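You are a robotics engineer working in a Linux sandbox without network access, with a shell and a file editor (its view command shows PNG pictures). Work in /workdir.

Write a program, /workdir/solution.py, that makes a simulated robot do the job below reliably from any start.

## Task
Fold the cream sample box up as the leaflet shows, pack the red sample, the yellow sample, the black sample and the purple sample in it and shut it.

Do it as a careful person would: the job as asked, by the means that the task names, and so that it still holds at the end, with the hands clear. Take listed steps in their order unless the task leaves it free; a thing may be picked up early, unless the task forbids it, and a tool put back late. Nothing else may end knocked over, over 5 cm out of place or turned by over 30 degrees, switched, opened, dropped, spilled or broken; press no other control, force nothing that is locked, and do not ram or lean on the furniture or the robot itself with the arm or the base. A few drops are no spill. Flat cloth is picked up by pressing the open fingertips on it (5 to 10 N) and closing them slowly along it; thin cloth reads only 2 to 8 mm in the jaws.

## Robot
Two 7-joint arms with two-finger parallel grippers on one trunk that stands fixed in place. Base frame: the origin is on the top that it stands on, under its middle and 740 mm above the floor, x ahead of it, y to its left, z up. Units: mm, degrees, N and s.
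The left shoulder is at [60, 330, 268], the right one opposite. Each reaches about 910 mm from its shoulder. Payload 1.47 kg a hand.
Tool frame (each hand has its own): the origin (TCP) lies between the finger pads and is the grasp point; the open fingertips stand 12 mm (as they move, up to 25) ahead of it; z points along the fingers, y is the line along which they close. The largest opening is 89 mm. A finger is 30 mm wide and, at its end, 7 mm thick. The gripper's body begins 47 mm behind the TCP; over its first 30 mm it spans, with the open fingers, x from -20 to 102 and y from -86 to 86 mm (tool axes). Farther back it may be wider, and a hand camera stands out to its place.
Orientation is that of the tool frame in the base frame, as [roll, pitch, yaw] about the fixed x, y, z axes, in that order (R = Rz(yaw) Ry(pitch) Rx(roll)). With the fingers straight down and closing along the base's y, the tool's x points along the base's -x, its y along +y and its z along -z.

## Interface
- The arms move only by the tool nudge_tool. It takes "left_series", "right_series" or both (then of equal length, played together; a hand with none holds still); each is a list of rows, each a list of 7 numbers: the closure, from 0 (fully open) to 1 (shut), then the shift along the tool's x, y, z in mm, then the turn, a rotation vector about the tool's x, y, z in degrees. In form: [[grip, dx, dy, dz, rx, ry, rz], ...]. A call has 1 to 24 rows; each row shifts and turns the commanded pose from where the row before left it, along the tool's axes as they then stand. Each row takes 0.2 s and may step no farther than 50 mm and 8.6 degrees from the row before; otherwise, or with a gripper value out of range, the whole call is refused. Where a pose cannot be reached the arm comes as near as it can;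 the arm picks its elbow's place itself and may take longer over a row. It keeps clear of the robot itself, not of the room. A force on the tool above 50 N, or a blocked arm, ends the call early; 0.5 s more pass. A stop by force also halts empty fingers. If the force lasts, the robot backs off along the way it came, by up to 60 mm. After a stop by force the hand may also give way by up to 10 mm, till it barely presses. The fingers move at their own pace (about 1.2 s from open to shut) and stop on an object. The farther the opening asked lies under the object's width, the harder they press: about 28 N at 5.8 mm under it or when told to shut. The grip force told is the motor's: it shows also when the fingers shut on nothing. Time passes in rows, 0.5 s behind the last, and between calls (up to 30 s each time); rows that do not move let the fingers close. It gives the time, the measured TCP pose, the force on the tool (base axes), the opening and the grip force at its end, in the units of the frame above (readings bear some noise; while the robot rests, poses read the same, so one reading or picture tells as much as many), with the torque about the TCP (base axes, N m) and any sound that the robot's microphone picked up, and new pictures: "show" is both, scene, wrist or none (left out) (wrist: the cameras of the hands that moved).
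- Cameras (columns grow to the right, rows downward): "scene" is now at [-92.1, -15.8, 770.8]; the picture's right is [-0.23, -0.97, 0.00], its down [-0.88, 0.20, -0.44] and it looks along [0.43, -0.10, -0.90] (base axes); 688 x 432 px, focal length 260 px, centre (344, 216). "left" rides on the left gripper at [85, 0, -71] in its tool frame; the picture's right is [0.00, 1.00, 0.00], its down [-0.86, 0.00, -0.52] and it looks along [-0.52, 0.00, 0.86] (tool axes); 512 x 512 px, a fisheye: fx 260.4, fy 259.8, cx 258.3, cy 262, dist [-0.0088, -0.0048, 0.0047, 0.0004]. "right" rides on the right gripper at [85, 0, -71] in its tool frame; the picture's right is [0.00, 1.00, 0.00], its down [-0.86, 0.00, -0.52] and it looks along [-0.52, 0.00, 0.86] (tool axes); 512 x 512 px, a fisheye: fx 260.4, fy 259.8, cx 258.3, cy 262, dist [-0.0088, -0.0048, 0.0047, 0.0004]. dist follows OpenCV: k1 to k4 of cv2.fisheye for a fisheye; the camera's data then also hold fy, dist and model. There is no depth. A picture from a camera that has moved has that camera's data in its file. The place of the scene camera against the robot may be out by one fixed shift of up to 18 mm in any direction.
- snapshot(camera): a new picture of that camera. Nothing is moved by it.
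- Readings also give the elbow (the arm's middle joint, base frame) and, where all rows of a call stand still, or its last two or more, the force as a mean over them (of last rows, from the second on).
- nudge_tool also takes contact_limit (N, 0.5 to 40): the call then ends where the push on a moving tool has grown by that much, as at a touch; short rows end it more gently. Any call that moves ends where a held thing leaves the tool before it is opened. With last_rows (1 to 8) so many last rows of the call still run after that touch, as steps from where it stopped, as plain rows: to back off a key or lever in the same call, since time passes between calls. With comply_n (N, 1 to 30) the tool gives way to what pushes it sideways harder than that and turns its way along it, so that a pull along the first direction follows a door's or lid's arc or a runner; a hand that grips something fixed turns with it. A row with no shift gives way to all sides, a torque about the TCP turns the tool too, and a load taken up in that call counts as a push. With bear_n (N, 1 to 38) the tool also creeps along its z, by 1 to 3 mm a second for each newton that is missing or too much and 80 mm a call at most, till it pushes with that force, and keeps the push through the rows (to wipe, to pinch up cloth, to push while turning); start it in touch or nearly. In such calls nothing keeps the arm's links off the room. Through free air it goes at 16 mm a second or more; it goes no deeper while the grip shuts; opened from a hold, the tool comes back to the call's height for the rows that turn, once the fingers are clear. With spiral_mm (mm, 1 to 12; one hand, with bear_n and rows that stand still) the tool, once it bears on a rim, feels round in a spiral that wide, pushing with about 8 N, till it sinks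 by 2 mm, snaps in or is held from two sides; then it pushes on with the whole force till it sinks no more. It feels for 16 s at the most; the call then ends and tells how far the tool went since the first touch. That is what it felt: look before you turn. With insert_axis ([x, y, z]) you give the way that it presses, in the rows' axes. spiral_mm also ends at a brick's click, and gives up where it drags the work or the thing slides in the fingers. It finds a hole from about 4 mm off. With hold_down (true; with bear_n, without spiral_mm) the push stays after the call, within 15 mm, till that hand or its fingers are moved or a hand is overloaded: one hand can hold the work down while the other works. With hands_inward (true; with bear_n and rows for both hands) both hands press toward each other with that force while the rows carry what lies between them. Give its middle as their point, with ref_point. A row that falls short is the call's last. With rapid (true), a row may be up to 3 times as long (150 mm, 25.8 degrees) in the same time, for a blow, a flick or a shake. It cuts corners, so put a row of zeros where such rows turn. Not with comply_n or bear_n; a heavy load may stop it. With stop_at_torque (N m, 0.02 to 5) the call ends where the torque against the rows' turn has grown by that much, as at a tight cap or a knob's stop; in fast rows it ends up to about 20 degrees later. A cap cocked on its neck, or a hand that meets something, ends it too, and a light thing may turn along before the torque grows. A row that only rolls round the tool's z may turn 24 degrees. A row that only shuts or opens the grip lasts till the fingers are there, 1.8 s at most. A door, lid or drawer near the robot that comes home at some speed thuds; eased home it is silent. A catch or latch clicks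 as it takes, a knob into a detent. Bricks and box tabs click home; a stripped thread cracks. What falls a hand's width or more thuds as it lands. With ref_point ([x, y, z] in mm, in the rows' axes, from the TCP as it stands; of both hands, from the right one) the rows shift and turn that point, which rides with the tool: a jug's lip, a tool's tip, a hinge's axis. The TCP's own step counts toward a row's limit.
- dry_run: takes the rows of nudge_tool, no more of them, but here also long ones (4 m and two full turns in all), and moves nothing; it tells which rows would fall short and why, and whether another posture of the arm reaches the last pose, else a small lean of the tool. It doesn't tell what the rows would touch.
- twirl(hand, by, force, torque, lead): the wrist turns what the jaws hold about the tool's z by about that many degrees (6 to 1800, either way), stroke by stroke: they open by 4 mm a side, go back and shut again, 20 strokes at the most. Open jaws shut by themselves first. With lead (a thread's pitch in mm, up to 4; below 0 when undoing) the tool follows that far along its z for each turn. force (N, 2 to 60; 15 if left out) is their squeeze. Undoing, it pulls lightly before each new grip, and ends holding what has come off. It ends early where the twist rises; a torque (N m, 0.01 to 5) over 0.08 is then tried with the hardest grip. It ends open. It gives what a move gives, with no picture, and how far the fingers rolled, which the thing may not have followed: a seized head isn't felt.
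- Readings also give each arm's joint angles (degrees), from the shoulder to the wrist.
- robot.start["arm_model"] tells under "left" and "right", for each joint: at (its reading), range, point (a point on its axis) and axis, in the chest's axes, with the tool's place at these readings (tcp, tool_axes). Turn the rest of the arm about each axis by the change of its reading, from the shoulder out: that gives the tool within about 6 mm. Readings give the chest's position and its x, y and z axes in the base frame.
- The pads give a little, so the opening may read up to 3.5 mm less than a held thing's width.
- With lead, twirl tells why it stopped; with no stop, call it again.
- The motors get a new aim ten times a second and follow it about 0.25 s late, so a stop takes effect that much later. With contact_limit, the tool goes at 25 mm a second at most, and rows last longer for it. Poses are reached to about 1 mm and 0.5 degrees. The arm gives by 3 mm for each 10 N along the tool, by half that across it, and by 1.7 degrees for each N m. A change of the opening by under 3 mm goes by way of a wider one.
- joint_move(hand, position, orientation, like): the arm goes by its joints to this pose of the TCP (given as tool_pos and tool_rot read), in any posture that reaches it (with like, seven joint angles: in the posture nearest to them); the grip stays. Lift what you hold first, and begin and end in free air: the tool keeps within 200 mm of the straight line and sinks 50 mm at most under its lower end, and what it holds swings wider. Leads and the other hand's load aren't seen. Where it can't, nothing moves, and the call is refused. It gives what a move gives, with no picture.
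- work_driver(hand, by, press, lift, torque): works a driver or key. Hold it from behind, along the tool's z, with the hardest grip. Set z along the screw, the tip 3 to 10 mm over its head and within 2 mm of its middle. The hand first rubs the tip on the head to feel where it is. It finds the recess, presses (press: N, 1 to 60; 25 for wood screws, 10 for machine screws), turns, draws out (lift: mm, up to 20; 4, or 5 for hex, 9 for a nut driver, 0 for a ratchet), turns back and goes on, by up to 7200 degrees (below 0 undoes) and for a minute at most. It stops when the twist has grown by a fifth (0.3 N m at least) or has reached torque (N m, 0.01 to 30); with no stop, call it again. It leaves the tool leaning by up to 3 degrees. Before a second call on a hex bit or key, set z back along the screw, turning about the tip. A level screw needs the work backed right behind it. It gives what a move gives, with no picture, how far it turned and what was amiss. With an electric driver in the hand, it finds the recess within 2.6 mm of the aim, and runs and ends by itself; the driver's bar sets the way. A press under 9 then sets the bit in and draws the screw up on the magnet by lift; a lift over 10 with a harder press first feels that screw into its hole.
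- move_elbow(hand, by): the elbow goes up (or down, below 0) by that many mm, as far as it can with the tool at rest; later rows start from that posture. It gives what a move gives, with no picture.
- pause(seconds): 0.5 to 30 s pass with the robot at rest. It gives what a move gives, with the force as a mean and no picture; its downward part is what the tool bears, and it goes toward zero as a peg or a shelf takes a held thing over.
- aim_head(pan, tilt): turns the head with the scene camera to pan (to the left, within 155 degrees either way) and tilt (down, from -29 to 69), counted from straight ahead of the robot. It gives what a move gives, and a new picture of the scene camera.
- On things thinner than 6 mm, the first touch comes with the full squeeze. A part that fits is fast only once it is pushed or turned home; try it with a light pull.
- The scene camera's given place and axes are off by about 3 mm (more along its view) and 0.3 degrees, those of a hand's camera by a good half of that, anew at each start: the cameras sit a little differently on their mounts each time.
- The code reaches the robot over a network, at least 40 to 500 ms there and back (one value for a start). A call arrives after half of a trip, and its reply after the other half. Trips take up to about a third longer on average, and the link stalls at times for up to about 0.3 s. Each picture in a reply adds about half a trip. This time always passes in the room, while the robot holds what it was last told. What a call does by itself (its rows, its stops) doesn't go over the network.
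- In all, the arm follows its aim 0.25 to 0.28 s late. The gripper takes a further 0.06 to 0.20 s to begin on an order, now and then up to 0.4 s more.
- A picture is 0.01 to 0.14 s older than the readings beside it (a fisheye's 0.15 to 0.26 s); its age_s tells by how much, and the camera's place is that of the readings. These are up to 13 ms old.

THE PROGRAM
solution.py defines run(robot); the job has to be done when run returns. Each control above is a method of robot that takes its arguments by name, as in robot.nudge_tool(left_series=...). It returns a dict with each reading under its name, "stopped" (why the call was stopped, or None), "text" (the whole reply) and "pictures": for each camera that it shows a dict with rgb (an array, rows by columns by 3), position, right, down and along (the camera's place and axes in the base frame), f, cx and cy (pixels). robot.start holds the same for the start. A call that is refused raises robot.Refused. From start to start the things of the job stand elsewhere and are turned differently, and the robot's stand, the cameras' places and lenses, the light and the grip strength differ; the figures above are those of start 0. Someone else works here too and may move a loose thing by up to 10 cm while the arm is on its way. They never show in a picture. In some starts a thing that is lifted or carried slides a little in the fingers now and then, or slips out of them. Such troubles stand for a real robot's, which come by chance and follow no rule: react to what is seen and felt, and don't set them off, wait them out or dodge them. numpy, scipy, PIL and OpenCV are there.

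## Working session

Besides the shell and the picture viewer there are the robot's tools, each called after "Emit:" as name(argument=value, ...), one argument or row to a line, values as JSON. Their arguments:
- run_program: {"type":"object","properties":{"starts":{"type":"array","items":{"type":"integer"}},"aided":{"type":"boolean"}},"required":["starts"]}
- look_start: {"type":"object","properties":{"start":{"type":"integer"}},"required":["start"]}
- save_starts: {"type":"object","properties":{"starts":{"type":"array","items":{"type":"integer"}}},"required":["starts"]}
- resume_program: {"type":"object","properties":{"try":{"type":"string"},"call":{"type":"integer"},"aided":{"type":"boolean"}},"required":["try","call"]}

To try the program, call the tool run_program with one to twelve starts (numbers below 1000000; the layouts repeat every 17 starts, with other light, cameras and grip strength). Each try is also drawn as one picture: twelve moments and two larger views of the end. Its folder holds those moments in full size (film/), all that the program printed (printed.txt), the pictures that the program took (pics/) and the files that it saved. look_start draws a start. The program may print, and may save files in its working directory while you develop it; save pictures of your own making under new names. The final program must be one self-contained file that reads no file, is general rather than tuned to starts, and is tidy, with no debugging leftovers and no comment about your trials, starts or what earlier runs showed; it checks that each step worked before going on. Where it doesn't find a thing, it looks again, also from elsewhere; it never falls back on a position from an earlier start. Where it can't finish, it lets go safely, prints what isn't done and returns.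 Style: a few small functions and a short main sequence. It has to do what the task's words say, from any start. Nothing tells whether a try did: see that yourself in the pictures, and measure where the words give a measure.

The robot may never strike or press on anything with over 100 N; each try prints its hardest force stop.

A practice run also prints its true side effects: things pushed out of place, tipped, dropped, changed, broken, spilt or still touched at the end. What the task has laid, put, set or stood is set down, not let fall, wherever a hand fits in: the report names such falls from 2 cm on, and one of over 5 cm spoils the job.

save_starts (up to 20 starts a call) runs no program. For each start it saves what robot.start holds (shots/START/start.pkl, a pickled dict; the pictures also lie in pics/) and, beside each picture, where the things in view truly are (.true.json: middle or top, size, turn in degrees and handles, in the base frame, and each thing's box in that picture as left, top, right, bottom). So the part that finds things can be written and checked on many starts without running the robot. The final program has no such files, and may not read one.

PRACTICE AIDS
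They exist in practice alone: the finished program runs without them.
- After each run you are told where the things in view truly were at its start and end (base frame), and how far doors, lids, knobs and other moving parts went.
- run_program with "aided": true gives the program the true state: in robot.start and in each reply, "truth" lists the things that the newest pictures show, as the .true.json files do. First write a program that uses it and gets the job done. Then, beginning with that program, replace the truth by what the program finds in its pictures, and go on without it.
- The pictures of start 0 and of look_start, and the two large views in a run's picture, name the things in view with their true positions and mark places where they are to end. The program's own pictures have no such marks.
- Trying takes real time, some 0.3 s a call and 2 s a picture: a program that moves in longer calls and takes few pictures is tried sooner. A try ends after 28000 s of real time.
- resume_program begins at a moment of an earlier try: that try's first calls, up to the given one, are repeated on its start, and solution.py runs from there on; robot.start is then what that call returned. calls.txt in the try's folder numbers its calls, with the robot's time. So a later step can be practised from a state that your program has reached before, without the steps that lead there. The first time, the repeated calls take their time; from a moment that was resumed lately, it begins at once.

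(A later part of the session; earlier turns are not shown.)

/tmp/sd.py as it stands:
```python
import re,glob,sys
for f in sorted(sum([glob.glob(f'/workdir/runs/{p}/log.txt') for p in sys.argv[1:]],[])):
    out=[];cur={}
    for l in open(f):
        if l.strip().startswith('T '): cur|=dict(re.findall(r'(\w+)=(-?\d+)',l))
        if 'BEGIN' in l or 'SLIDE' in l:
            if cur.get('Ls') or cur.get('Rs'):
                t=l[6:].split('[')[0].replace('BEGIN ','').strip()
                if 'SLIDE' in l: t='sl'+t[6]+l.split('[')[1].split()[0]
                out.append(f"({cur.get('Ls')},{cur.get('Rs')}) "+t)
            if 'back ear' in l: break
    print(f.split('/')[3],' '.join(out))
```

View /workdir/runs/087_start31/film.png

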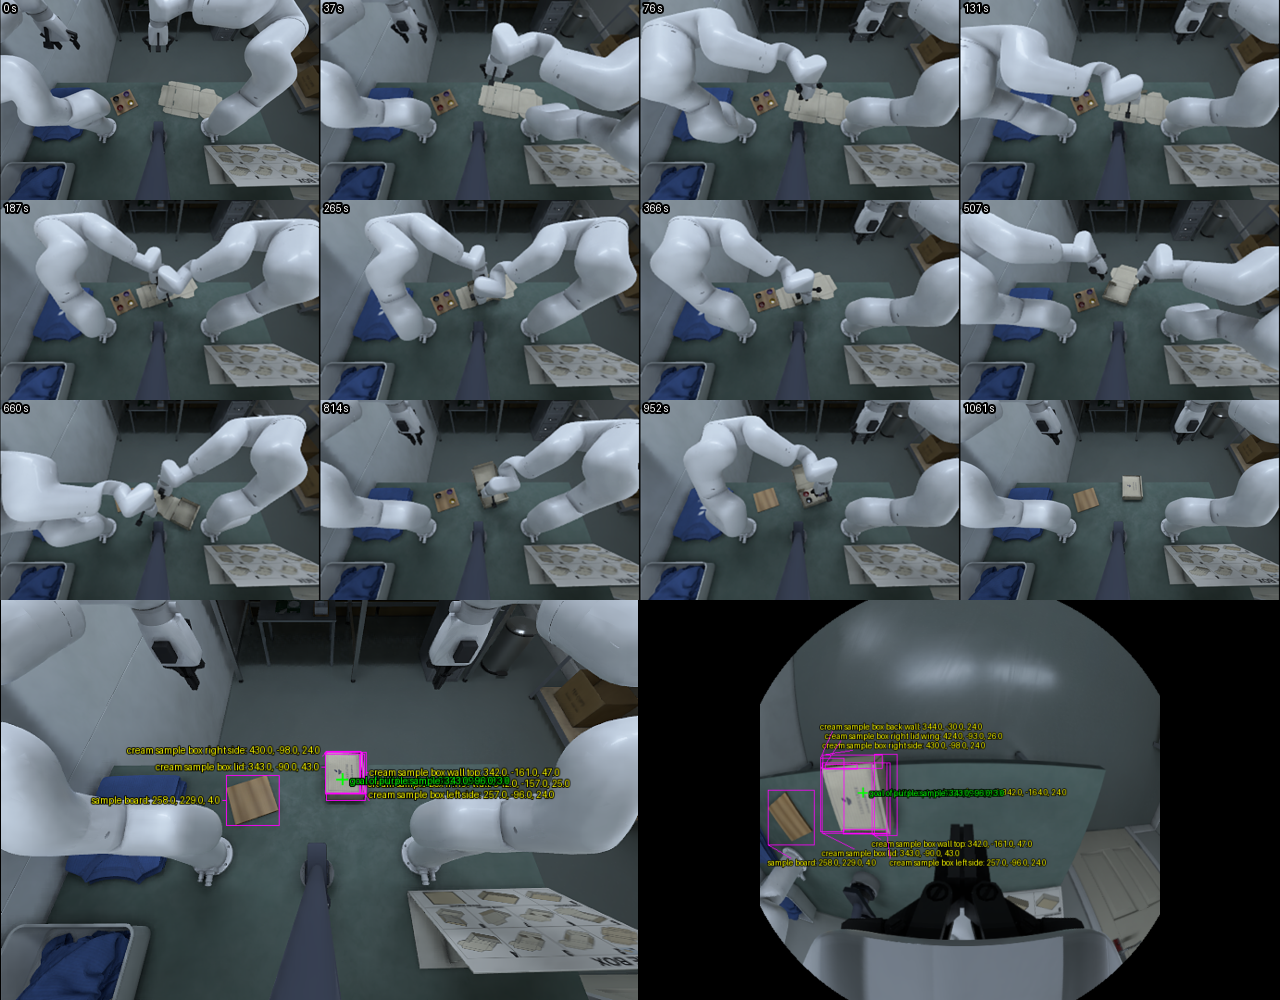

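```bash
cd /workdir; awk '/BEGIN right front ear/{n++} n==1' runs/087_start24/log.txt | grep -v "snapshot" | cut -c1-190 | awk '/pause/{p=1} p||/BEGIN|joint_move/' | head -40; echo; for s in 35 39; do dev/lg 087_start$s 'front wall' 1 | cut -c1-300 | tail -9; done; python3 /tmp/sd.py '087*35' '087*39' '087*31'
```

```text
===== BEGIN right front ear r29  [367.2   5.7 225. ]
#150 joint_move {'hand': 'right', 'position': [229.0, -45.0, 135.0], 'like': [7.0, -10.0, 55.0, 140.0, 0.0, 55.0, 107.0], 'orientation': [-169.0, 0.0, -45.0]} t=227.9 
#151 joint_move {'hand': 'left', 'position': [422.0, 21.0, 135.0], 'like': [17.0, -10.0, 17.0, 140.0, 0.0, 55.0, 80.0], 'orientation': [180.0, 11.0, 45.0]} t=229.7 
#162 pause {'seconds': 4} t=247.4 
    l tip[-42.5  27.5   5.2] e[-2.6  4.2  9.4] F[-0.6 -4.2 16.7] g0.1/15.8 q[ 35  21   3 126  18  35  68]
      T [ 367.8    5.8 -135.3] Lbe=-15 Lfe=-15 Ls=86 Rbe=-28 Rfe=154 Rs=79
#163 nudge_tool {'r': 12} t=251.1 stopped in row 11 (right hand): the arm was blocked (forearm on something outside); the commanded pose is now the measured one
    r tip[103.8 -39.   63.5] e[ -8.3 -14.   28.5] F[0.7 0.3 0.5] g0.0/18.2 q[-72  22 121 159 -45  28 132]
    | the right forearm leant on something, up to 58 N
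      T [ 368.    6. -135.] Lbe=-15 Lfe=-15 Ls=86 Rbe=-28 Rfe=89 Rs=79
#164 nudge_tool {'l': 5, 'r': 5} t=252.8 stopped in row 2 (right hand): the arm was blocked (forearm on something outside); the commanded pose is now the measured one
    l tip[-43.   26.6  11.4] e[ -0.4  -0.8 -99.6] F[0.4 0.6 0. ] g0.1/17.5 q[ 35  20   3 126  17  36  68]
    r tip[ 95.4 -47.9  70.7] e[ -8.1  -8.5 -40.4] F[ 0.6 -0.4 -0.4] g0.0/18.3 q[-70  22 121 157 -44  30 132]
    | the right forearm leant on something, up to 34 N
      T [ 367.8    6.  -135.1] Lbe=-15 Lfe=-15 Ls=86 Rbe=-28 Rfe=89 Rs=79
===== #149 r29  Rfe=-20/89
===== Setback: stopped in row 2 (right hand): the arm was blocked (forearm on something outside); the commanded pose is now t
#165 nudge_tool {'l': 4, 'r': 4} t=253.9 stopped in row 3 (right hand): the arm was blocked (forearm on something outside); the commanded pose is now the measured one
    l tip[-42.5  30.2  38. ] e[  0.4   3.6 -73. ] F[-0.6  1.   2.5] g0.1/17.9 q[ 35  17   2 126  16  39  69]
    r tip[ 95.4 -47.5  87.3] e[ -0.1   0.3 -23.8] F[ 0.5 -0.6  0.5] g0.0/17.7 q[-71  26 124 156 -44  35 132]
    | the right forearm leant on something, up to 23 N
      T [ 367.8    6.  -135.1] Lbe=-15 Lfe=-15 Ls=86 Rbe=-28 Rfe=89 Rs=79

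#192 {'r': 12} t=397.8 l tip[-0.9 41.8 7.9] e[4.8 10.3 14.7] F[0.4 5. 24.6] g0.0/21.8 r tip[59.9 -65.2 70.3] e[-0.1 -0.9 0.8] F[0.1 -1.9 0.5] g48.1/0.0 T Rfe=90 fw=90 iw=42 wt=7
#193 {'r': 13} t=401.6 stopped in row 13 (right hand): the force on the tool passed its limit at 51 N (the readings are from after r tip[58.9 -48.8 38.7] e[-1.1 6.3 19.1] F[-0.5 -2.1 3.4] g32.9/18.5 T Ls=81 iw=104 wt=12 [302.2 -51. -101.3]
#194 {'l': 5} t=404.4 l tip[-1.7 70.7 75.9] e[0.2 -0.4 -1.9] F[1. 0. -1.] g0.0/22.3 r tip[59.4 -49.4 38.2] e[0.1 -0.4 -0.5] F[-0.2 -0.9 3.6] g29.4/5.0 T iw=108 [303.6 -51.6 -101.5]
#195 {'r': 1} t=406.3 r tip[59.5 -49.5 37.5] e[0.2 -0.5 -1.2] F[0.9 -0.7 1.2] g80.1/0.1 T Ls=82 Rfe=89 fw=87 iw=90 wt=8 [316.2 -54. -101.3]
#196 {'l': 3, 'r': 3} t=407.8 l tip[-1. 70.1 110.8] e[0.6 -0.6 -1.7] F[-0.6 0.4 0.4] g0.0/22.8 r tip[60.4 -49.3 110. ] e[0.9 0.2 -0.7] F[-1.1 0.3 -0.7] g80.1/0.0 T fw=51 iw=59 wt=3 [332.6 -56.6 -99. ] LOOK ['l', 'r'] moved 8.1 err [-1.6 -26. -0.4] | Lbe=-20 Lfe=90 Ls=88 Rbe=-20 Rfe=90 Rs=88 fw=50 iw
===== ERR [-1.6 -26. -0.4]
===== #146 r28 fw=50/51 wt=8/3 iw=71/59
===== Setback: the front wall has not stayed folded
#199 {'l': 2, 'r': 2} t=411.0 l tip[3.3 62.4 137.9] e[1. -0.5 -1.1] F[0.7 -0.5 -0.2] g0.0/22.5 r tip[60.2 -57.9 136.3] e[0.4 0.4 -0.9] F[-0.5 0.8 -0.1] g80.1/0.1 T 
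#191 {'l': 7} t=317.4 l tip[-59.9 -141.2 65.8] e[0.1 -0.8 0.3] F[-0.8 -0.8 2.4] g49.0/0.3 r tip[0.3 41.4 8. ] e[-4.3 10.7 16.8] F[-0.2 5. 26. ] g0.0/17.6 T fw=45 iw=35 wt=5 [389.8 11.4 -82.9]
#192 {'l': 12} t=320.5 l tip[-59.5 -64.9 69.6] e[0.5 -0.7 0.1] F[-0.2 -1.9 0.5] g48.4/0.1 r tip[0.4 41.5 8. ] e[-4.2 10.7 16.8] F[-0.1 3.2 25.4] g0.0/18.2 T Lfe=90 fw=90 iw=44 wt=8
#193 {'l': 13} t=323.3 stopped in row 11 (left hand): the force on the tool passed its limit at 50 N (the readings are from after  l tip[-57. -41.2 42.3] e[3. 14. 22.6] F[1. -1.2 7.4] g46.6/6.0 r tip[0.4 41.8 8.5] e[-4.1 11. 17.4] F[1.3 0.1 2.7] g0.0/14.8 T Lfe=96 Rfe=97 Rs=79 fw=92 iw=86 wt=10 [393
#194 {'r': 5} t=325.0 l tip[-56. -41.4 42.3] e[1.1 0.1 -0. ] F[0.2 -0.9 9.2] g38.6/6.7 r tip[1.9 69.8 77. ] e[0.6 -0.3 -0.9] F[0.3 -0.1 0. ] g0.0/15.2 T Ls=80 Rfe=96 Rs=80 fw=91 iw=90 wt=11 [397. 9.2 -82.7]
#195 {'l': 1} t=326.9 l tip[-55.7 -41.3 42.2] e[1.4 0.2 -0.1] F[0.5 -1. 1.3] g81.4/0.4 T Lfe=91 Rfe=91 Rs=81 fw=90 iw=72 wt=10 [417. 11.6 -82.7]
#196 {'l': 3, 'r': 3} t=328.2 l tip[-58.4 -41.4 108.3] e[-2.7 -0.1 -2.8] F[0.9 -0.2 -0.5] g81.4/0.0 r tip[1.4 70.1 111.4] e[-0.2 0.2 -1.1] F[0.3 -0.4 0.4] g0.0/15.1 T Lfe=89 Rfe=89 fw=52 iw=48 wt=4 [431.2 17.2 -84.2] LOOK ['r', 'l'] moved 41.1 err [-0.5 -0.1 0.3] | Lbe=-20 Lfe=90 Ls=88 Rbe=-20 Rfe=9
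===== #161 l37 fw=47/52 wt=5/4 iw=27/48
===== Setback: the front wall has not stayed folded
#199 {'l': 2, 'r': 2} t=330.7 l tip[-57.6 -83.8 142.4] e[-2. -0.1 -2.3] F[-0.2 0.2 0.1] g81.4/0.0 r tip[1.2 29. 145.2] e[-0.2 -0.1 -0.9] F[-0.2 0.2 0.1] g0.0/15.5 T 
087_start31 (88,None) sll-87. (88,None) right side r23 (88,90) left front ear l54 (88,90) right front ear r15 (88,91) front wall l12 (88,91) front wall l3 (88,91) sll87. (88,89) front wall r21 (89,90) left back ear l52
087_start35 (None,88) sll87. (None,89) left side r32 (89,88) left front ear r90 (78,88) right front ear l21 (78,89) sll87. (78,89) front wall r28 (82,89) front wall r3 (89,89) right back ear r56
087_start39 (None,89) sll87. (None,89) left side l33 (89,89) left front ear l30 (78,89) right front ear r27 (78,78) front wall l37 (80,81) front wall r18 (89,89) right back ear r63
```

```bash
cd /workdir; dev/lg 087_start31 'front wall' 1 | cut -c1-260 | tail -10;  dev/lg 087_start47 'purple' 1 | cut -c1-220; grep -A14 "^#33 " runs/087_start24/log.txt | cut -c1-200 | head -12
```

```text
#151 {'l': 3} t=307.4 l tip[0.2 -143.6 1.5] e[0.2 0.9 1.8] F[-0.6 -0.2 2.8] g48.4/1.1 r tip[0.4 40.9 8.4] e[-5.7 0.8 11.3] F[1.9 2. 25.8] g0.0/22.0 T 
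#152 {'l': 6} t=309.6 l tip[0.4 -134.9 2.8] e[0.3 -2. 2. ] F[0.2 -4.9 7.5] g49.7/3.6 r tip[0.4 41. 8.4] e[-5.7 0.8 11.3] F[2.1 1.8 26.3] g0.0/21.9 T 
#153 {'l': 2} t=310.9 l tip[0.2 -131.3 3.7] e[0.2 -0.1 1.3] F[-0.4 0.4 2. ] g48.5/0.3 r tip[0.4 41. 8.4] e[-5.7 0.8 11.3] F[3.1 2. 25.6] g0.0/22.2 T 
#154 {'l': 2} t=312.2 l tip[0.7 -128.1 3.6] e[0.8 -0.1 0.3] F[0.1 -0.9 0.8] g48.5/0.5 r tip[0.4 41. 8.4] e[-5.7 0.8 11.3] F[1.8 3.1 25.2] g0.0/22.0 T 
#155 {'l': 2} t=313.5 l tip[0.1 -125.4 4.8] e[0.1 -0.2 0.7] F[-0.1 0.6 0.9] g48.5/0.0 r tip[0.4 40.9 8.4] e[-5.8 0.7 11.3] F[2.9 2.4 25.6] g0.0/22.2 T 
#156 {'l': 2} t=314.8 l tip[0.1 -121.6 5. ] e[0. 0.4 -0.1] F[-0.3 0.1 -0.3] g48.5/0.0 r tip[0.4 41. 8.4] e[-5.8 0.7 11.3] F[1.4 3.5 25.2] g0.0/21.9 T 
#157 {'l': 2} t=316.2 l tip[0.4 -119.2 6.4] e[0.4 -0.2 0.5] F[-0.7 -0.6 0.3] g48.5/0.0 r tip[0.4 41. 8.4] e[-5.8 0.7 11.3] F[1.5 2.8 24. ] g0.0/21.8 T 
#158 {'l': 5, 'r': 5} t=318.1 l tip[2.1 -120.2 111.5] e[1.6 -1. 0.8] F[-1. -0.6 0.3] g48.5/0.0 r tip[0.3 39.5 112.7] e[-0.1 -1.5 -0. ] F[-0.9 0.2 0.4] g0.0/22.5 T [314. -9.4 -159.2] LOOK ['r', 'l'] moved 2.6 err [-0.6 -1. -0. ] | Lbe=-20 Lfe=90 Ls=88 Rbe=-20 R
===== #138 l12 fw=0/0 wt=0/-0 iw=0/-0
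===== Setback: the fingers meet nothing

===== BEGIN purple sample l31 purple sample [300.3 -130.7 304.9]
#433 joint_move {'hand': 'left', l tip[35.2 -22.3 212.2] e[70.1 3.8 -0.5] F[-0.2 -0.5 0.2] g56.4/0.0 T Lfe=90 Rbe=93 Rfe=90 Rs=91 Rw=92 f=60 fw=89 iw=97 wt=82 [302.6 -130.7 -55. ]
#434 {'l': 1} t=710.4 l tip[35.1 -22.1 213. ] e[0.1 0.3 0.3] F[-0.9 -0.1 0.3] g62.5/0.0 T  LOOK ['l'] moved 2.7 err [1. -0.6 -0.3] | Lbe=90 Lfe=90 Ls=88 Lw=90 Rbe=90 Rfe=90 Rs=88 Rw=90 bw=42 f=58 fw=89 iw=93 wt=87
#436 joint_move {'hand': 'left', l tip[-342.1 124.5 212.9] e[-374.8 148.1 0.2] F[0.5 0.4 0.3] g62.5/0.0 T Lbe=92 Ls=92 Lw=89 [302.7 -130.7 -55. ]
#437 {'l': 6} t=714.7 l tip[-341.2 125.1 80.3] e[0.5 0.4 0.8] F[-0.4 0.1 0.2] g62.5/0.0 T bw=43 [302.7 -130.6 -54.9] SAMPLE purple 4.2 [215. 216. 8.] ([214.0, 215.0, 18.0], 0)
#439 {'l': 2} t=715.9 l tip[-338.2 125.2 41.4] e[-0.6 -0.2 -0.1] F[0.1 0.3 -0.1] g62.5/0.0 T 
#440 {'l': 3} t=717.2 l tip[-337.3 125.3 11.3] e[0.2 -0.1 -0.2] F[-0.9 -0.4 -0.4] g62.5/0.0 T 
#441 {'l': 1} t=719.1 l tip[-336.4 125.7 12.7] e[1.1 0.2 1.2] F[-0. 0.5 2.9] g40.4/16.2 T 
#442 {'l': 24} t=724.7 l tip[-33.9 49.3 93.3] e[0.2 0.6 0.3] F[-0.5 -0.7 0.2] g40.1/15.2 T [302.7 -130.7 -54.8]
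#443 {'l': 6} t=726.5 l tip[35.1 -21.5 57.8] e[0.1 0.8 -0.7] F[-0.1 0.2 -1.3] g40.1/14.6 T [302.6 -130.6 -54.9]
#445 {'l': 24, 'contact_limit': 4} t=732.4 l tip[35.5 -21.8 10.3] e[0.5 -0.2 -0.7] F[-0.5 -0.4 -0.4] g40.1/15.0 T 
#446 {'l': 7, 'contact_limit': 4} t=733.7 stopped in row 3 (left hand): the force on the tool changed by as much as was asked; the l tip[35.6 -22. 8.4] e[0.5 -0.6 11.3] F[0.2 0.1 0.1] g40.1/15.2 T [303. -131. -55.]
#447 {'l': 1} t=734.9 l tip[35.6 -22. 8.4] e[0. 0. 0.] F[-0.5 -0.2 0.2] g61.1/0.0 T 
#448 {'l': 9} t=737.3 l tip[34. -22.7 212. ] e[-1.5 -0.6 -0.7] F[-1.2 -0. 0.2] g61.1/0.1 T 
===== #432 l31 purple sample
===== Setback: the box is not to be seen
#449 joint_move {'hand': 'left', l tip[-290.9 392.5 300.3] e[-326.4 414.5 87.6] F[-0.3 -0.6 0.5] g61.1/0.0 T 
#451 joint_move {'hand': 'left', l tip[-34.3 23.5 298. ] e[255.8 -368.8 -2. ] F[-0.6 -0.2 -1.2] g61.1/0.1 T [302.9 -131. -55.2]
#452 {'l': 1} t=744.2 l tip[-34.4 23.6 297.9] e[0. -0.2 -0.3] F[-0. 0.5 -0.2] g88.8/0.1 T 
#454 joint_move {'hand': 'left', l tip[-34.1 24.3 238.5] e[0.2 0.5 -59.7] F[1. 0.9 0.6] g88.8/0.1 T 
#456 joint_move {'hand': 'left', l tip[-34. 24.5 298.9] e[0.4 0.7 60.7] F[0.9 -0.5 -0.2] g88.8/0.2 T 
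#458 joint_move {'hand': 'left', l tip[-353.1 396.7 298.7] e[-318.7 372.9 0.5] F[-0.2 -0.3 -0.4] g88.8/0.0 T [303.1 -131. -55.2]
#460 joint_move {'hand': 'left', l tip[-289.9 392.3 300.1] e[63. -4.2 1.6] F[-0.6 0.3 0.9] g88.8/0.1 T 
#461 joint_move {'hand': 'right', r tip[-34.5 23.9 298.2] e[-286.8 7.3 -1.5] F[-0.1 0.3 0.9] g0.0/17.8 T [302.9 -131. -55.2]
#462 {'r': 1} t=760.1 r tip[-34.6 24. 298.2] e[-0.2 0.2 0. ] F[-0.1 -0.4 0. ] g88.8/0.0 T 
#464 joint_move {'hand': 'right', r tip[-34.1 23.7 238.1] e[0.3 -0.1 -60.1] F[0. -0.9 0. ] g88.8/0.1 T 
#466 joint_move {'hand': 'right', r tip[-34.5 23.8 298.7] e[-0.1 -0. 60.5] F[0.4 0.6 -0.3] g88.8/0.2 T 
#468 joint_move {'hand': 'right', r tip[278.7 -40.9 298. ] e[313.1 -64.7 -0.2] F[-0.1 -0.4 -0.3] g88.8/0.0 T [303. -131. -55.]
#470 joint_move {'hand': 'right', r tip[252.7 17. 299.9] e[-25.8 57.8 1.4] F[-0.3 0.7 -0.3] g88.8/0.1 T [303.1 -131. -55.2]
===== survey [301. -132. 305.] err [-0.2 -2.2 -0.1]{'red': array([302., -87., 3.]), 'yellow': array([347., -147., 3.]), 'black': array([257., -120., 3.]), 'purple': array([302., -17
#33 nudge_tool {'l': 4} t=55.7 
    l tip[ 1.  -0.2  6.5] e[ 1.  -0.2 -0.1] F[ 1.2  0.1 -0.1] g0.0/17.7 q[ 23 -10  42 162  11  40  -8]
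      T [171.2 121.2 -97.7] 
#34 nudge_tool {'l': 23, 'bear_n': 8, 'contact_limit': 25} t=58.8 stopped in row 13 (left hand): the force on the tool changed by as much as was asked; the commanded pose now lies on the row's line, a
    l tip[11.5 12.1  6.5] e[-34.8 -46.9  -0.1] F[-0.7 -0.3  0.8] g0.0/15.7 q[ 21  -6  42 159   7  40  -6]
      T [180.  111.6 -97.3] 
#35 nudge_tool {'l': 5} t=60.4 
    l tip[ -1.7  -4.5 110.9] e[-0.4 -0.7 -0.4] F[-0.6  0.7 -0.2] g0.0/18.2 q[ 27 -28  34 154  15  65 -14]
      T [180.  111.6 -97.3] 
#36 snapshot {'camera': 'left'} t=60.4 
   LOOK ['l'] moved 8.1 err [ 0.  -0.7  0. ] | 
===== slide l [425   2 262] [-246  110    0]
```

```bash
cd /workdir; for a in "35 left" "39 left" "39 right" "35 right" "31 left" "31 right" "20 left"; do set -- $a; dev/lg 087_start$1 "$2 front ear" 1 | cut -c1-260 | tail -8 | head -6 | sed -e 's/[lr] tip\[-\?4[0-6][^]]*\] e\[[^]]*\] F\[[^]]*\] g[^ ]*//' | cut -c1-130; echo; done; awk '/BEGIN right front ear/{n++} n==1' runs/087_start24/log.txt | grep -v "snapshot" | cut -c1-190 | grep " r tip" | head -12; python3 /tmp/sd.py '087*' | cut -c1-230
```

```text
#118 {'r': 15} t=244.3  r tip[-56.3 -34.8 12.9] e[0.5 0.3 -0.1] F[0.2 -0. 0. ] g0.0/22.5 T Lfe=156 Ls=78
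#119 pause {'seconds': 4} t=249.2  T Lfe=155 [329.4 -125.6 99.7]
#120 {'r': 12} t=252.6  r tip[-112.6 -24.2 34.9] e[-0.6 0.8 -0.1] F[0.4 0.2 0.1] g0.0/22.6 T Lfe=90 Ls=79
#121 {'r': 5} t=254.6  r tip[-93.3 -25.6 36.7] e[-1.8 -0.6 1.7] F[-3.8 2. 5.3] g0.0/22.7 T Ls=92
#122 pause {'seconds': 3} t=258.5  r tip[-93.2 -25.7 36.7] e[-1.7 -0.7 1.7] F[-4.4 1.7 5.3] g0.0/22.3 T 
#123 {'r': 4} t=260.3  r tip[-112.5 -24.4 33.8] e[-0.5 0.6 -1.2] F[0.3 -0.1 0.5] g0.0/22.4 T Ls=78

#133 {'l': 15} t=217.8 l tip[-56.7 -35.4 12.9] e[0.1 -0.2 -0.1] F[0.7 0.1 -0.2] g0.0/19.3  T Lfe=155 Ls=78
#134 pause {'seconds': 4} t=222.5  T Lfe=154
#135 {'l': 12} t=225.6 l tip[-111.9 -25.1 35. ] e[0.1 -0.1 -0. ] F[-0.1 0.7 0.2] g0.0/19.1  T Lfe=89 [391. 11.4 -82.7]
#136 {'l': 5} t=227.2 l tip[-93. -23.8 37. ] e[-1.5 1.2 2. ] F[-5. 0.2 6. ] g0.0/19.8  T Ls=92
#137 pause {'seconds': 3} t=230.9 l tip[-92.8 -23.8 37. ] e[-1.3 1.2 2. ] F[-4.9 0.2 5.6] g0.0/19.1  T 
#138 {'l': 4} t=232.4 l tip[-111.5 -25.1 34.4] e[0.5 -0.1 -0.6] F[-0.4 0.3 -0.2] g0.0/19.6  T Lbe=-24 Ls=78

#153 {'r': 15} t=253.6  r tip[57.1 -34.7 13.8] e[0.4 0.4 0.8] F[0.2 -0.4 -0.2] g0.0/15.5 T Rfe=154 Rs=78 [390. 10.6 -82.7]
#154 pause {'seconds': 4} t=258.3  T Rfe=153
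#155 {'r': 12} t=261.5  r tip[112.4 -25.6 35.7] e[0.4 -0.6 0.7] F[-0.4 0.7 -0.5] g0.0/15.5 T Rfe=89
#156 {'r': 5} t=263.2  r tip[93.8 -24.7 36.8] e[2.3 0.3 1.8] F[5.8 -2.2 7. ] g0.0/15.5 T Rs=92
#157 pause {'seconds': 3} t=266.9  r tip[93.7 -24.6 36.8] e[2.2 0.4 1.8] F[5.9 -2.3 6.2] g0.0/15.4 T 
#158 {'r': 4} t=268.3  r tip[111.9 -25.3 34.2] e[-0.1 -0.3 -0.8] F[-0.5 -0.3 0.4] g0.0/15.9 T Rs=78

#138 {'l': 15} t=287.9 l tip[56.9 -34.8 12.4] e[0.2 0.4 -0.6] F[-1.1 0.2 0.7] g0.1/22.5  T Rfe=155 Rs=78 [328.6 -123. 99.6]
#139 pause {'seconds': 4} t=292.8  T Rfe=154 [328.6 -122.8 99.8]
#140 {'l': 12} t=296.2 l tip[112.6 -24.7 34. ] e[0.6 0.3 -1. ] F[0.4 0.1 0.4] g0.1/23.3  T Rfe=89
#141 {'l': 5} t=298.1 l tip[96.1 -27.2 34.2] e[4.6 -2.2 -0.9] F[8.6 -2.4 1.4] g0.1/23.1  T Rs=92 [329.8 -123.6 99. ]
#142 pause {'seconds': 3} t=302.0 l tip[96.7 -26.9 34.2] e[4.4 -2.2 -0.9] F[8.3 -2.7 1.2] g0.1/22.2  T [329.8 -124.4 99. ]
#143 {'l': 4} t=303.9 l tip[112.1 -24.7 34.7] e[0.1 0.3 -0.3] F[0.5 0. -0.6] g0.1/22.8  T Rs=89 [329.8 -124. 98.9]

#110 {'l': 15} t=222.1 l tip[-56.5 -34.4 12.6] e[0.3 0.7 -0.4] F[0.9 -0.4 -0.4] g0.0/22.8  T Lfe=154 Ls=78 [317. -11. -159.]
#111 pause {'seconds': 4} t=226.9  T 
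#112 {'l': 12} t=230.2 l tip[-113. -24.5 35.7] e[-1. 0.5 0.7] F[0. -0.4 -0.7] g0.0/22.5  T Lfe=90
#113 {'l': 5} t=232.2 l tip[-96.6 -26.1 35.7] e[-5.1 -1.1 0.7] F[-7.5 -2. -0.2] g0.0/22.9  T Ls=92 [316.2 -10.8 -158.7]
#114 pause {'seconds': 3} t=236.1 l tip[-96.5 -25.9 35.5] e[-4.7 -1.1 0.5] F[-8.7 -1.2 -1.5] g0.0/22.4  T [315.6 -10.8 -158.6]
#115 {'l': 4} t=237.8 l tip[-111. -23.9 34.9] e[1. 1.1 -0.1] F[-0.6 -0.3 -0.8] g0.0/22.9  T Ls=88

#130 {'r': 15} t=265.3  r tip[57.2 -34.7 14. ] e[0.4 0.4 1. ] F[0. 0.1 -0.5] g0.0/23.2 T Rfe=155 Rs=79
#131 pause {'seconds': 4} t=270.2  T 
#132 {'r': 12} t=273.6  r tip[112.8 -25.5 34.5] e[0.8 -0.5 -0.5] F[0.2 0.2 0.5] g0.0/22.8 T Rfe=90
#133 {'r': 5} t=275.5  r tip[95. -25.6 34.2] e[3.5 -0.6 -0.9] F[9.8 -3.4 3. ] g0.0/22.4 T Rs=92 [318. -10. -159.]
#134 pause {'seconds': 3} t=279.4  r tip[96.9 -26.2 34.2] e[2.9 -0.7 -0.9] F[8.9 -2.3 3.8] g0.0/22.8 T [318.4 -9.8 -159.2]
#135 {'r': 3} t=281.0  r tip[111.9 -24.6 35.4] e[-0.1 0.4 0.4] F[-0.2 -0.2 -0.1] g0.0/22.7 T Rs=91 [318.2 -10. -159.1]

#101 {'r': 15} t=171.0  r tip[-56.4 -34.5 13.2] e[0.4 0.6 0.2] F[-0.1 -0.5 -0.8] g0.0/21.2 T Lfe=156 Ls=78 [326.6 -193.8 109.3]
#102 pause {'seconds': 4} t=175.7  T Lfe=155
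#103 {'r': 12} t=178.7  r tip[-112.6 -24. 34. ] e[-0.6 1. -1. ] F[0.7 0.2 1.1] g0.0/20.7 T Lfe=90 Ls=80
#104 {'r': 5} t=180.4  r tip[-96.1 -27. 35.8] e[-4.6 -2. 0.8] F[-8.6 -1.8 -1.6] g0.0/20.5 T Ls=92 [327. -192.6 109.6]
#105 pause {'seconds': 3} t=184.1  r tip[-96.3 -26.7 35.5] e[-4.2 -2. 0.5] F[-8.9 -2.9 -2.3] g0.0/20.8 T [326.6 -192. 110.1]
#106 {'r': 4} t=185.5  r tip[-111.9 -25.1 34.5] e[0.1 -0.1 -0.5] F[-0.7 -0.3 0. ] g0.0/20.5 T Ls=89 [326.6 -192.4 109.9]

    r tip[128.8 -62.3 111.3] e[ 91.4 -62.7   0.2] F[-0.9  0.2 -0.7] g0.0/17.7 q[ 27 -32  37 161  26  37  87]
    r tip[129.1 -62.4  13.6] e[0.4 0.1 0.5] F[-0.5 -0.9 -0.1] g0.0/18.2 q[ 12  -8  54 166  14   9  98]
    r tip[ 56.5 -34.7  13.3] e[-0.2  0.5  0.3] F[ 0.1 -0.1  0.1] g0.0/17.8 q[ -9  11  56 151 -40  15 129]
    r tip[103.8 -39.   63.5] e[ -8.3 -14.   28.5] F[0.7 0.3 0.5] g0.0/18.2 q[-72  22 121 159 -45  28 132]
    r tip[ 95.4 -47.9  70.7] e[ -8.1  -8.5 -40.4] F[ 0.6 -0.4 -0.4] g0.0/18.3 q[-70  22 121 157 -44  30 132]
    r tip[ 95.4 -47.5  87.3] e[ -0.1   0.3 -23.8] F[ 0.5 -0.6  0.5] g0.0/17.7 q[-71  26 124 156 -44  35 132]
087_start19 (20,None) sll-3.8 (20,None) sll-3.5 (20,None) sll-3.4 (20,None) sll-3.4 (20,None) sll-3.4 (20,None) right side l8 (20,90) sll87. (20,90) left side r23 (89,90) left front ear r17 (90,90) right front ear l11 (90,82) sll8
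087_start20 (None,88) sll87. (None,88) left side r42 (89,88) left front ear r61 (89,88) right front ear l20 (89,89) sll87. (89,89) front wall r28 (90,90) right back ear r53
087_start24 (None,89) sll87. (None,89) left side l43 (86,89) right front ear r29 (86,79) right front ear r30 (86,90) right front ear r27 (86,90) left front ear l19 (87,90) front wall l28 (89,90) left back ear l54
087_start25 (88,None) sll-87. (88,None) right side l20 (88,89) left front ear r69 (89,89) right front ear l26 (89,89) sll87. (89,89) front wall l25 (90,90) left back ear r58
087_start28 (86,None) sll-87. (86,None) right side r26 (86,90) left front ear l55 (87,90) right front ear r12 (87,79) front wall l5 (89,89) left back ear l28
087_start31 (88,None) sll-87. (88,None) right side r23 (88,90) left front ear l54 (88,90) right front ear r15 (88,91) front wall l12 (88,91) front wall l3 (88,91) sll87. (88,89) front wall r21 (89,90) left back ear l52
087_start32 (88,None) sll-87. (89,None) right side l23 (88,89) left front ear r52 (78,89) right front ear l50 (78,82) front wall r26 (78,82) front wall r3 (89,89) sll87. (89,90) right back ear l27
087_start33 (88,None) sll-87. (89,None) right side l23 (88,91) left front ear r98 (89,91) right front ear l48 (89,91) sll87. (89,89) front wall r22 (89,91) right back ear r13
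087_start34 (None,90) sll87. (None,89) left side r20 (87,89) left front ear r63 (88,89) right front ear l30 (88,90) sll87. (88,89) front wall r21 (89,90) left back ear l18
087_start35 (None,88) sll87. (None,89) left side r32 (89,88) left front ear r90 (78,88) right front ear l21 (78,89) sll87. (78,89) front wall r28 (82,89) front wall r3 (89,89) right back ear r56
087_start39 (None,89) sll87. (None,89) left side l33 (89,89) left front ear l30 (78,89) right front ear r27 (78,78) front wall l37 (80,81) front wall r18 (89,89) right back ear r63
087_start47 (89,None) right side l5 (89,89) left front ear r71 (89,89) right front ear l49 (89,78) sll87. (89,90) front wall r24 (89,89) left back ear l30
```

```bash
cd /workdir; wc -l src/*.py; cat src/c_hands.py
```

```text
  145 src/a_geometry.py
  180 src/b_vision.py
  232 src/c_hands.py
  278 src/d_folding.py
  102 src/e_packing.py
  154 src/f_planning.py
  188 src/g_job.py
 1279 total


# ---------------------------------------------------------------- the hands

WRIST = 250    # how far behind the TCP the wrist's middle lies
HOME = (400, 0)    # where a hand waits, from its shoulder


class Trouble(Exception):
    """Something went otherwise than it should."""


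class Lost(Trouble):
    """A thing is not where it should be."""


class Spot(namedtuple('Spot', 'tool grip')):
    """A pose of the tool with a closure of the fingers."""

    def shifted(self, by):
        return Spot(pose(self.tool[:3, :3], self.tool[:3, 3] + by), self.grip)

    def at_height(self, z):
        return self.shifted((z - self.tool[2, 3]) * Z)

    def within(self, frame):
        return Spot(frame @ self.tool, self.grip)

    def row_to(self, other):
        spin = Rotation.from_matrix(self.tool[:3, :3].T @ other.tool[:3, :3]).as_rotvec(degrees=True)
        return np.array([other.grip, *(other.tool - self.tool)[:3, 3] @ self.tool[:3, :3], *spin])

    def spread(self, path, step):
        """The path from here, as spots that are one row apart."""
        spots = []
        for a, b in zip([self, *path], path):
            row = a.row_to(b)
            count = int(max(np.linalg.norm(row[1:4]) / step, np.linalg.norm(row[4:]) / 8) - 1e-3) + 1
            spots += [Spot(a.tool @ pose(turn(row[4:], share), share * row[1:4]), np.interp(share, [0, 1], [a.grip, b.grip]))
                      for share in np.arange(1, count + 1) / count]
        return spots


def splay(gap):
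    return np.arcsin((gap / 2 - 8) / 55)


def closure(gap):
    return float(np.clip((40.15 - np.degrees(splay(gap))) / 48.7, 0, 1)) if gap > 0 else 1.0


def finger(point, along=-Z, camera=Y, gap=0, touch=(0, 0)):
    """The spot that brings the fingers' end to a point; touch is the place across that end."""
    r = axes(along, np.asarray(camera, float))
    return Spot(pose(r, point - r @ [*touch, 55 * np.cos(splay(gap)) - 30]), closure(gap))


class Hand:
    def __init__(self, arms, name, side):
        self.arms, self.name, self.side = arms, name, side
        self.shoulder = np.add(arms.reply['arm_model'][name]['point'][0], arms.reply['chest position'])[:2]
        self.aim, self.holding, self.anchor, self.mishaps = Spot(self.tool(), 0.0), False, None, []

    def reading(self, what):
        return np.array(self.arms.reply[f'{self.name}_{what}'])

    def tool(self):
        rotation = Rotation.from_euler('xyz', self.reading('tool_rot'), degrees=True).as_matrix()
        return pose(rotation, self.reading('tool_pos'))

    def tip(self):
        return carry(self.tool(), 24 * Z)

    def here(self):
        return self.arms.local(Spot(self.tool(), self.aim.grip))

    def force(self):
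        return self.reading('force') @ self.arms.frame[:3, :3]

    def posture(self, tools):
        """For poses of the tool: the wrist as seen from the shoulder, and the camera's roll from that line."""
        wrist = tools[..., :2, 3] - WRIST * tools[..., :2, 2] - self.shoulder
        return wrist, wrap(heading(tools[..., :2, 0]) - heading(wrist))

    def rows(self, spots):
        rows = [a.row_to(b).tolist() for a, b in zip([self.aim, *spots], spots)]
        self.aim, self.anchor = spots[-1], None
        return {self.name + '_series': rows}

    def go(self, *path, **options):
        self.arms.move({self: path}, **options)

    def touch(self, spot):
        """Goes slowly toward a spot, till it is there or meets something."""
        with suppress(Trouble):
            self.go(spot, step=2, contact_limit=4)

    def insist(self, spot):
        """Goes on beyond a spot by as much as the arm has given way there."""
        self.go(spot.shifted((spot.tool - self.here().tool)[:3, 3]), step=3)

    def bear(self, spot, force):
        """Shifts the aim from a spot till the fingers meet this force, and gives that shift."""
        outward = unit([*self.tip()[:2] - self.shoulder, 0]) @ self.arms.frame[:3, :3]
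        shift, missing, sink, gain = np.zeros(3), force, 0.12, 1
        for tries in range(9):
            give = np.diag([0.33, 0.33, sink]) + 0.14 * np.outer(Z, outward) + 0.4 * sink * np.outer(outward, Z)    # mm per N
            step = gain * give @ missing
            shift -= step / max(1, step[2] / 3.2)
            self.go(spot.shifted(shift), step=2)
            before, missing, past = missing, force - self.force(), (spot.tool - self.here().tool)[:3, 3]
            if past @ unit(force) > 12:
                raise Trouble('the fingers meet nothing')
            if np.linalg.norm(missing) < 3 + tries / 3 and missing @ force < 0.12 * force @ force:
                break
            if missing @ before < -0.3 * before @ before:
                gain /= 2
            sink = np.clip(-(past + shift)[2] / max(self.force()[2], 8), 0.1, 0.4)
        return shift

    def press(self, spot, force):
        """Holds the box down at a spot, with a slight push toward the other hand."""
        self.go(spot.shifted(6 * Z), step=30)
        self.bear(spot, force * (Z - 0.2 * unit(spot.tool[:3, 2] * [1, 1, 0])))
        self.anchor = self.tip()

    def open_to(self, gap, holding=False):
        self.holding = False
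        self.go(self.arms.local(Spot(self.aim.tool, closure(gap))))
        self.holding = holding
        return self.reading('finger_gap')

    def swing(self, start, end):
        """Spots between two that lean alike, in an arc round the shoulder and with the wrist within its range."""
        tools = self.arms.frame @ [start.tool, end.tool]
        wrists, rolls = self.posture(tools)
        sweep, reaches = wrap(np.diff(heading(wrists))[0]), np.linalg.norm(wrists, axis=1)
        for share in np.linspace(0, 1, 25):
            r = turn(Z, share * (sweep + rolls[1] - rolls[0])) @ tools[0, :3, :3]
            wrist = np.interp(share, [0, 1], reaches) * cs(heading(wrists[0]) + share * sweep)
            yield self.arms.local(Spot(pose(r, [*self.shoulder + wrist + WRIST * r[:2, 2], start.tool[2, 3]]), start.grip))

    def jump(self, spot, like=None):
        """Goes by the joints, into the posture with the wrist untwisted and the elbow up and clear of the walls."""
        goal = spot.within(self.arms.frame)
        wrist, roll = self.posture(goal.tool)
        inward = -self.side * heading(wrist)
        swivel = np.clip(inward + 20, 0, 55) * np.interp(np.linalg.norm(wrist), [400, 520], [1, 0])
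        like = [inward - swivel, -10, swivel, 140, 0, 55, self.side * roll] if like is None else like
        if np.linalg.norm(self.aim.row_to(goal)[1:]) > 1:
            self.arms.call('joint_move', hand=self.name, position=goal.tool[:3, 3].tolist(), like=np.array(like).tolist(),
                           orientation=Rotation.from_matrix(goal.tool[:3, :3]).as_euler('xyz', degrees=True).tolist())
            self.aim = Spot(goal.tool, self.aim.grip)
        if goal.grip != self.aim.grip:
            self.arms.call('nudge_tool', **self.rows([goal]))

    def home(self):
        return self.arms.local(Spot(finger((*self.shoulder + HOME, 300), camera=X).tool, self.aim.grip))

    def face_front(self):
        """Turns an arm that points far out to the side round its base, so that no part of it rises meanwhile."""
        by = self.side * heading(self.posture(self.tool())[0]) - 15
        if by > 20:
            about = placed([*self.shoulder, -self.side * by]) @ placed([*-self.shoulder, 0])
            self.jump(self.arms.local(self.aim.within(about)), self.reading('joint angles') + by * np.eye(7)[0])


class Arms:
    """Both hands. Spots are given in the frame of the box's place."""

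    def __init__(self, robot):
        self.robot, self.reply, self.place, self.clicked = robot, robot.start, np.array([250.0, 0, 0]), False
        self.hands = (Hand(self, 'left', 1), Hand(self, 'right', -1))

    @property
    def frame(self):
        return placed(self.place)

    def local(self, spot):
        return spot.within(np.linalg.inv(self.frame))

    def call(self, control, **arguments):
        """Uses a control. The box's place follows a hand that holds it down, since the arms give."""
        self.reply = getattr(self.robot, control)(**arguments)
        self.clicked |= bool(re.search('heard.*click', self.reply['text']))
        for hand in self.hands:
            if hand.anchor is not None:
                self.place, hand.anchor = self.place + (hand.tip() - hand.anchor) * [1, 1, 0], hand.tip()
            short = f'{hand.name} hand out of reach' in self.reply['text']
            if self.reply['stopped'] or short or ('bear_n' in arguments and hand.name + '_series' in arguments):
                hand.aim = Spot(hand.tool(), hand.aim.grip)
        if self.reply['stopped']:
            raise Trouble(self.reply['stopped'])

    def move(self, paths, step=40, **options):
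        """Takes hands along their paths. Card that slides from between open fingers stops the robot, but not the move."""
        ahead = {hand: [spot.within(self.frame) for spot in path] for hand, path in paths.items()}
        still = {hand: [self.local(hand.aim)] for hand in self.hands if hand not in paths}
        for _ in range(9):
            if not any(ahead.values()):
                return
            ahead = {hand: hand.aim.spread(path, step) for hand, path in ahead.items()}
            count, series = min(24, max(map(len, ahead.values()))), {}
            for hand, spots in ahead.items():
                series |= hand.rows((spots + (spots[-1:] or [hand.aim]) * count)[:count])
            try:
                self.call('nudge_tool', **series, **options)
            except Trouble as stop:
                slid = re.search(r'row (\d+).*left the tool', str(stop))
                if not slid or any(hand.holding for hand in paths):
                    raise
                count = int(slid[1]) - 1
                self.move(still, step=2)
            ahead = {hand: spots[count:] for hand, spots in ahead.items()}
        raise Trouble('the arm cannot follow its path')

    def wait(self, seconds):
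        self.call('pause', seconds=seconds)

    def jump(self, spots):
        """Brings each hand to its spot; a hand with none goes out of the way. Hands that bar each other first part."""
        def in_turn(spots):
            goals = {hand: spots.get(hand) or hand.home() for hand in self.hands}
            for hand in sorted(goals, key=lambda h: h.side * (h.tool() - goals[h].within(self.frame).tool)[1, 3]):
                hand.jump(goals[hand])

        try:
            in_turn(spots)
        except self.robot.Refused:
            self.move({hand: [hand.here().shifted(40 * hand.side * self.frame[1, :3])] for hand in self.hands})
            in_turn({})
            in_turn(spots)
```

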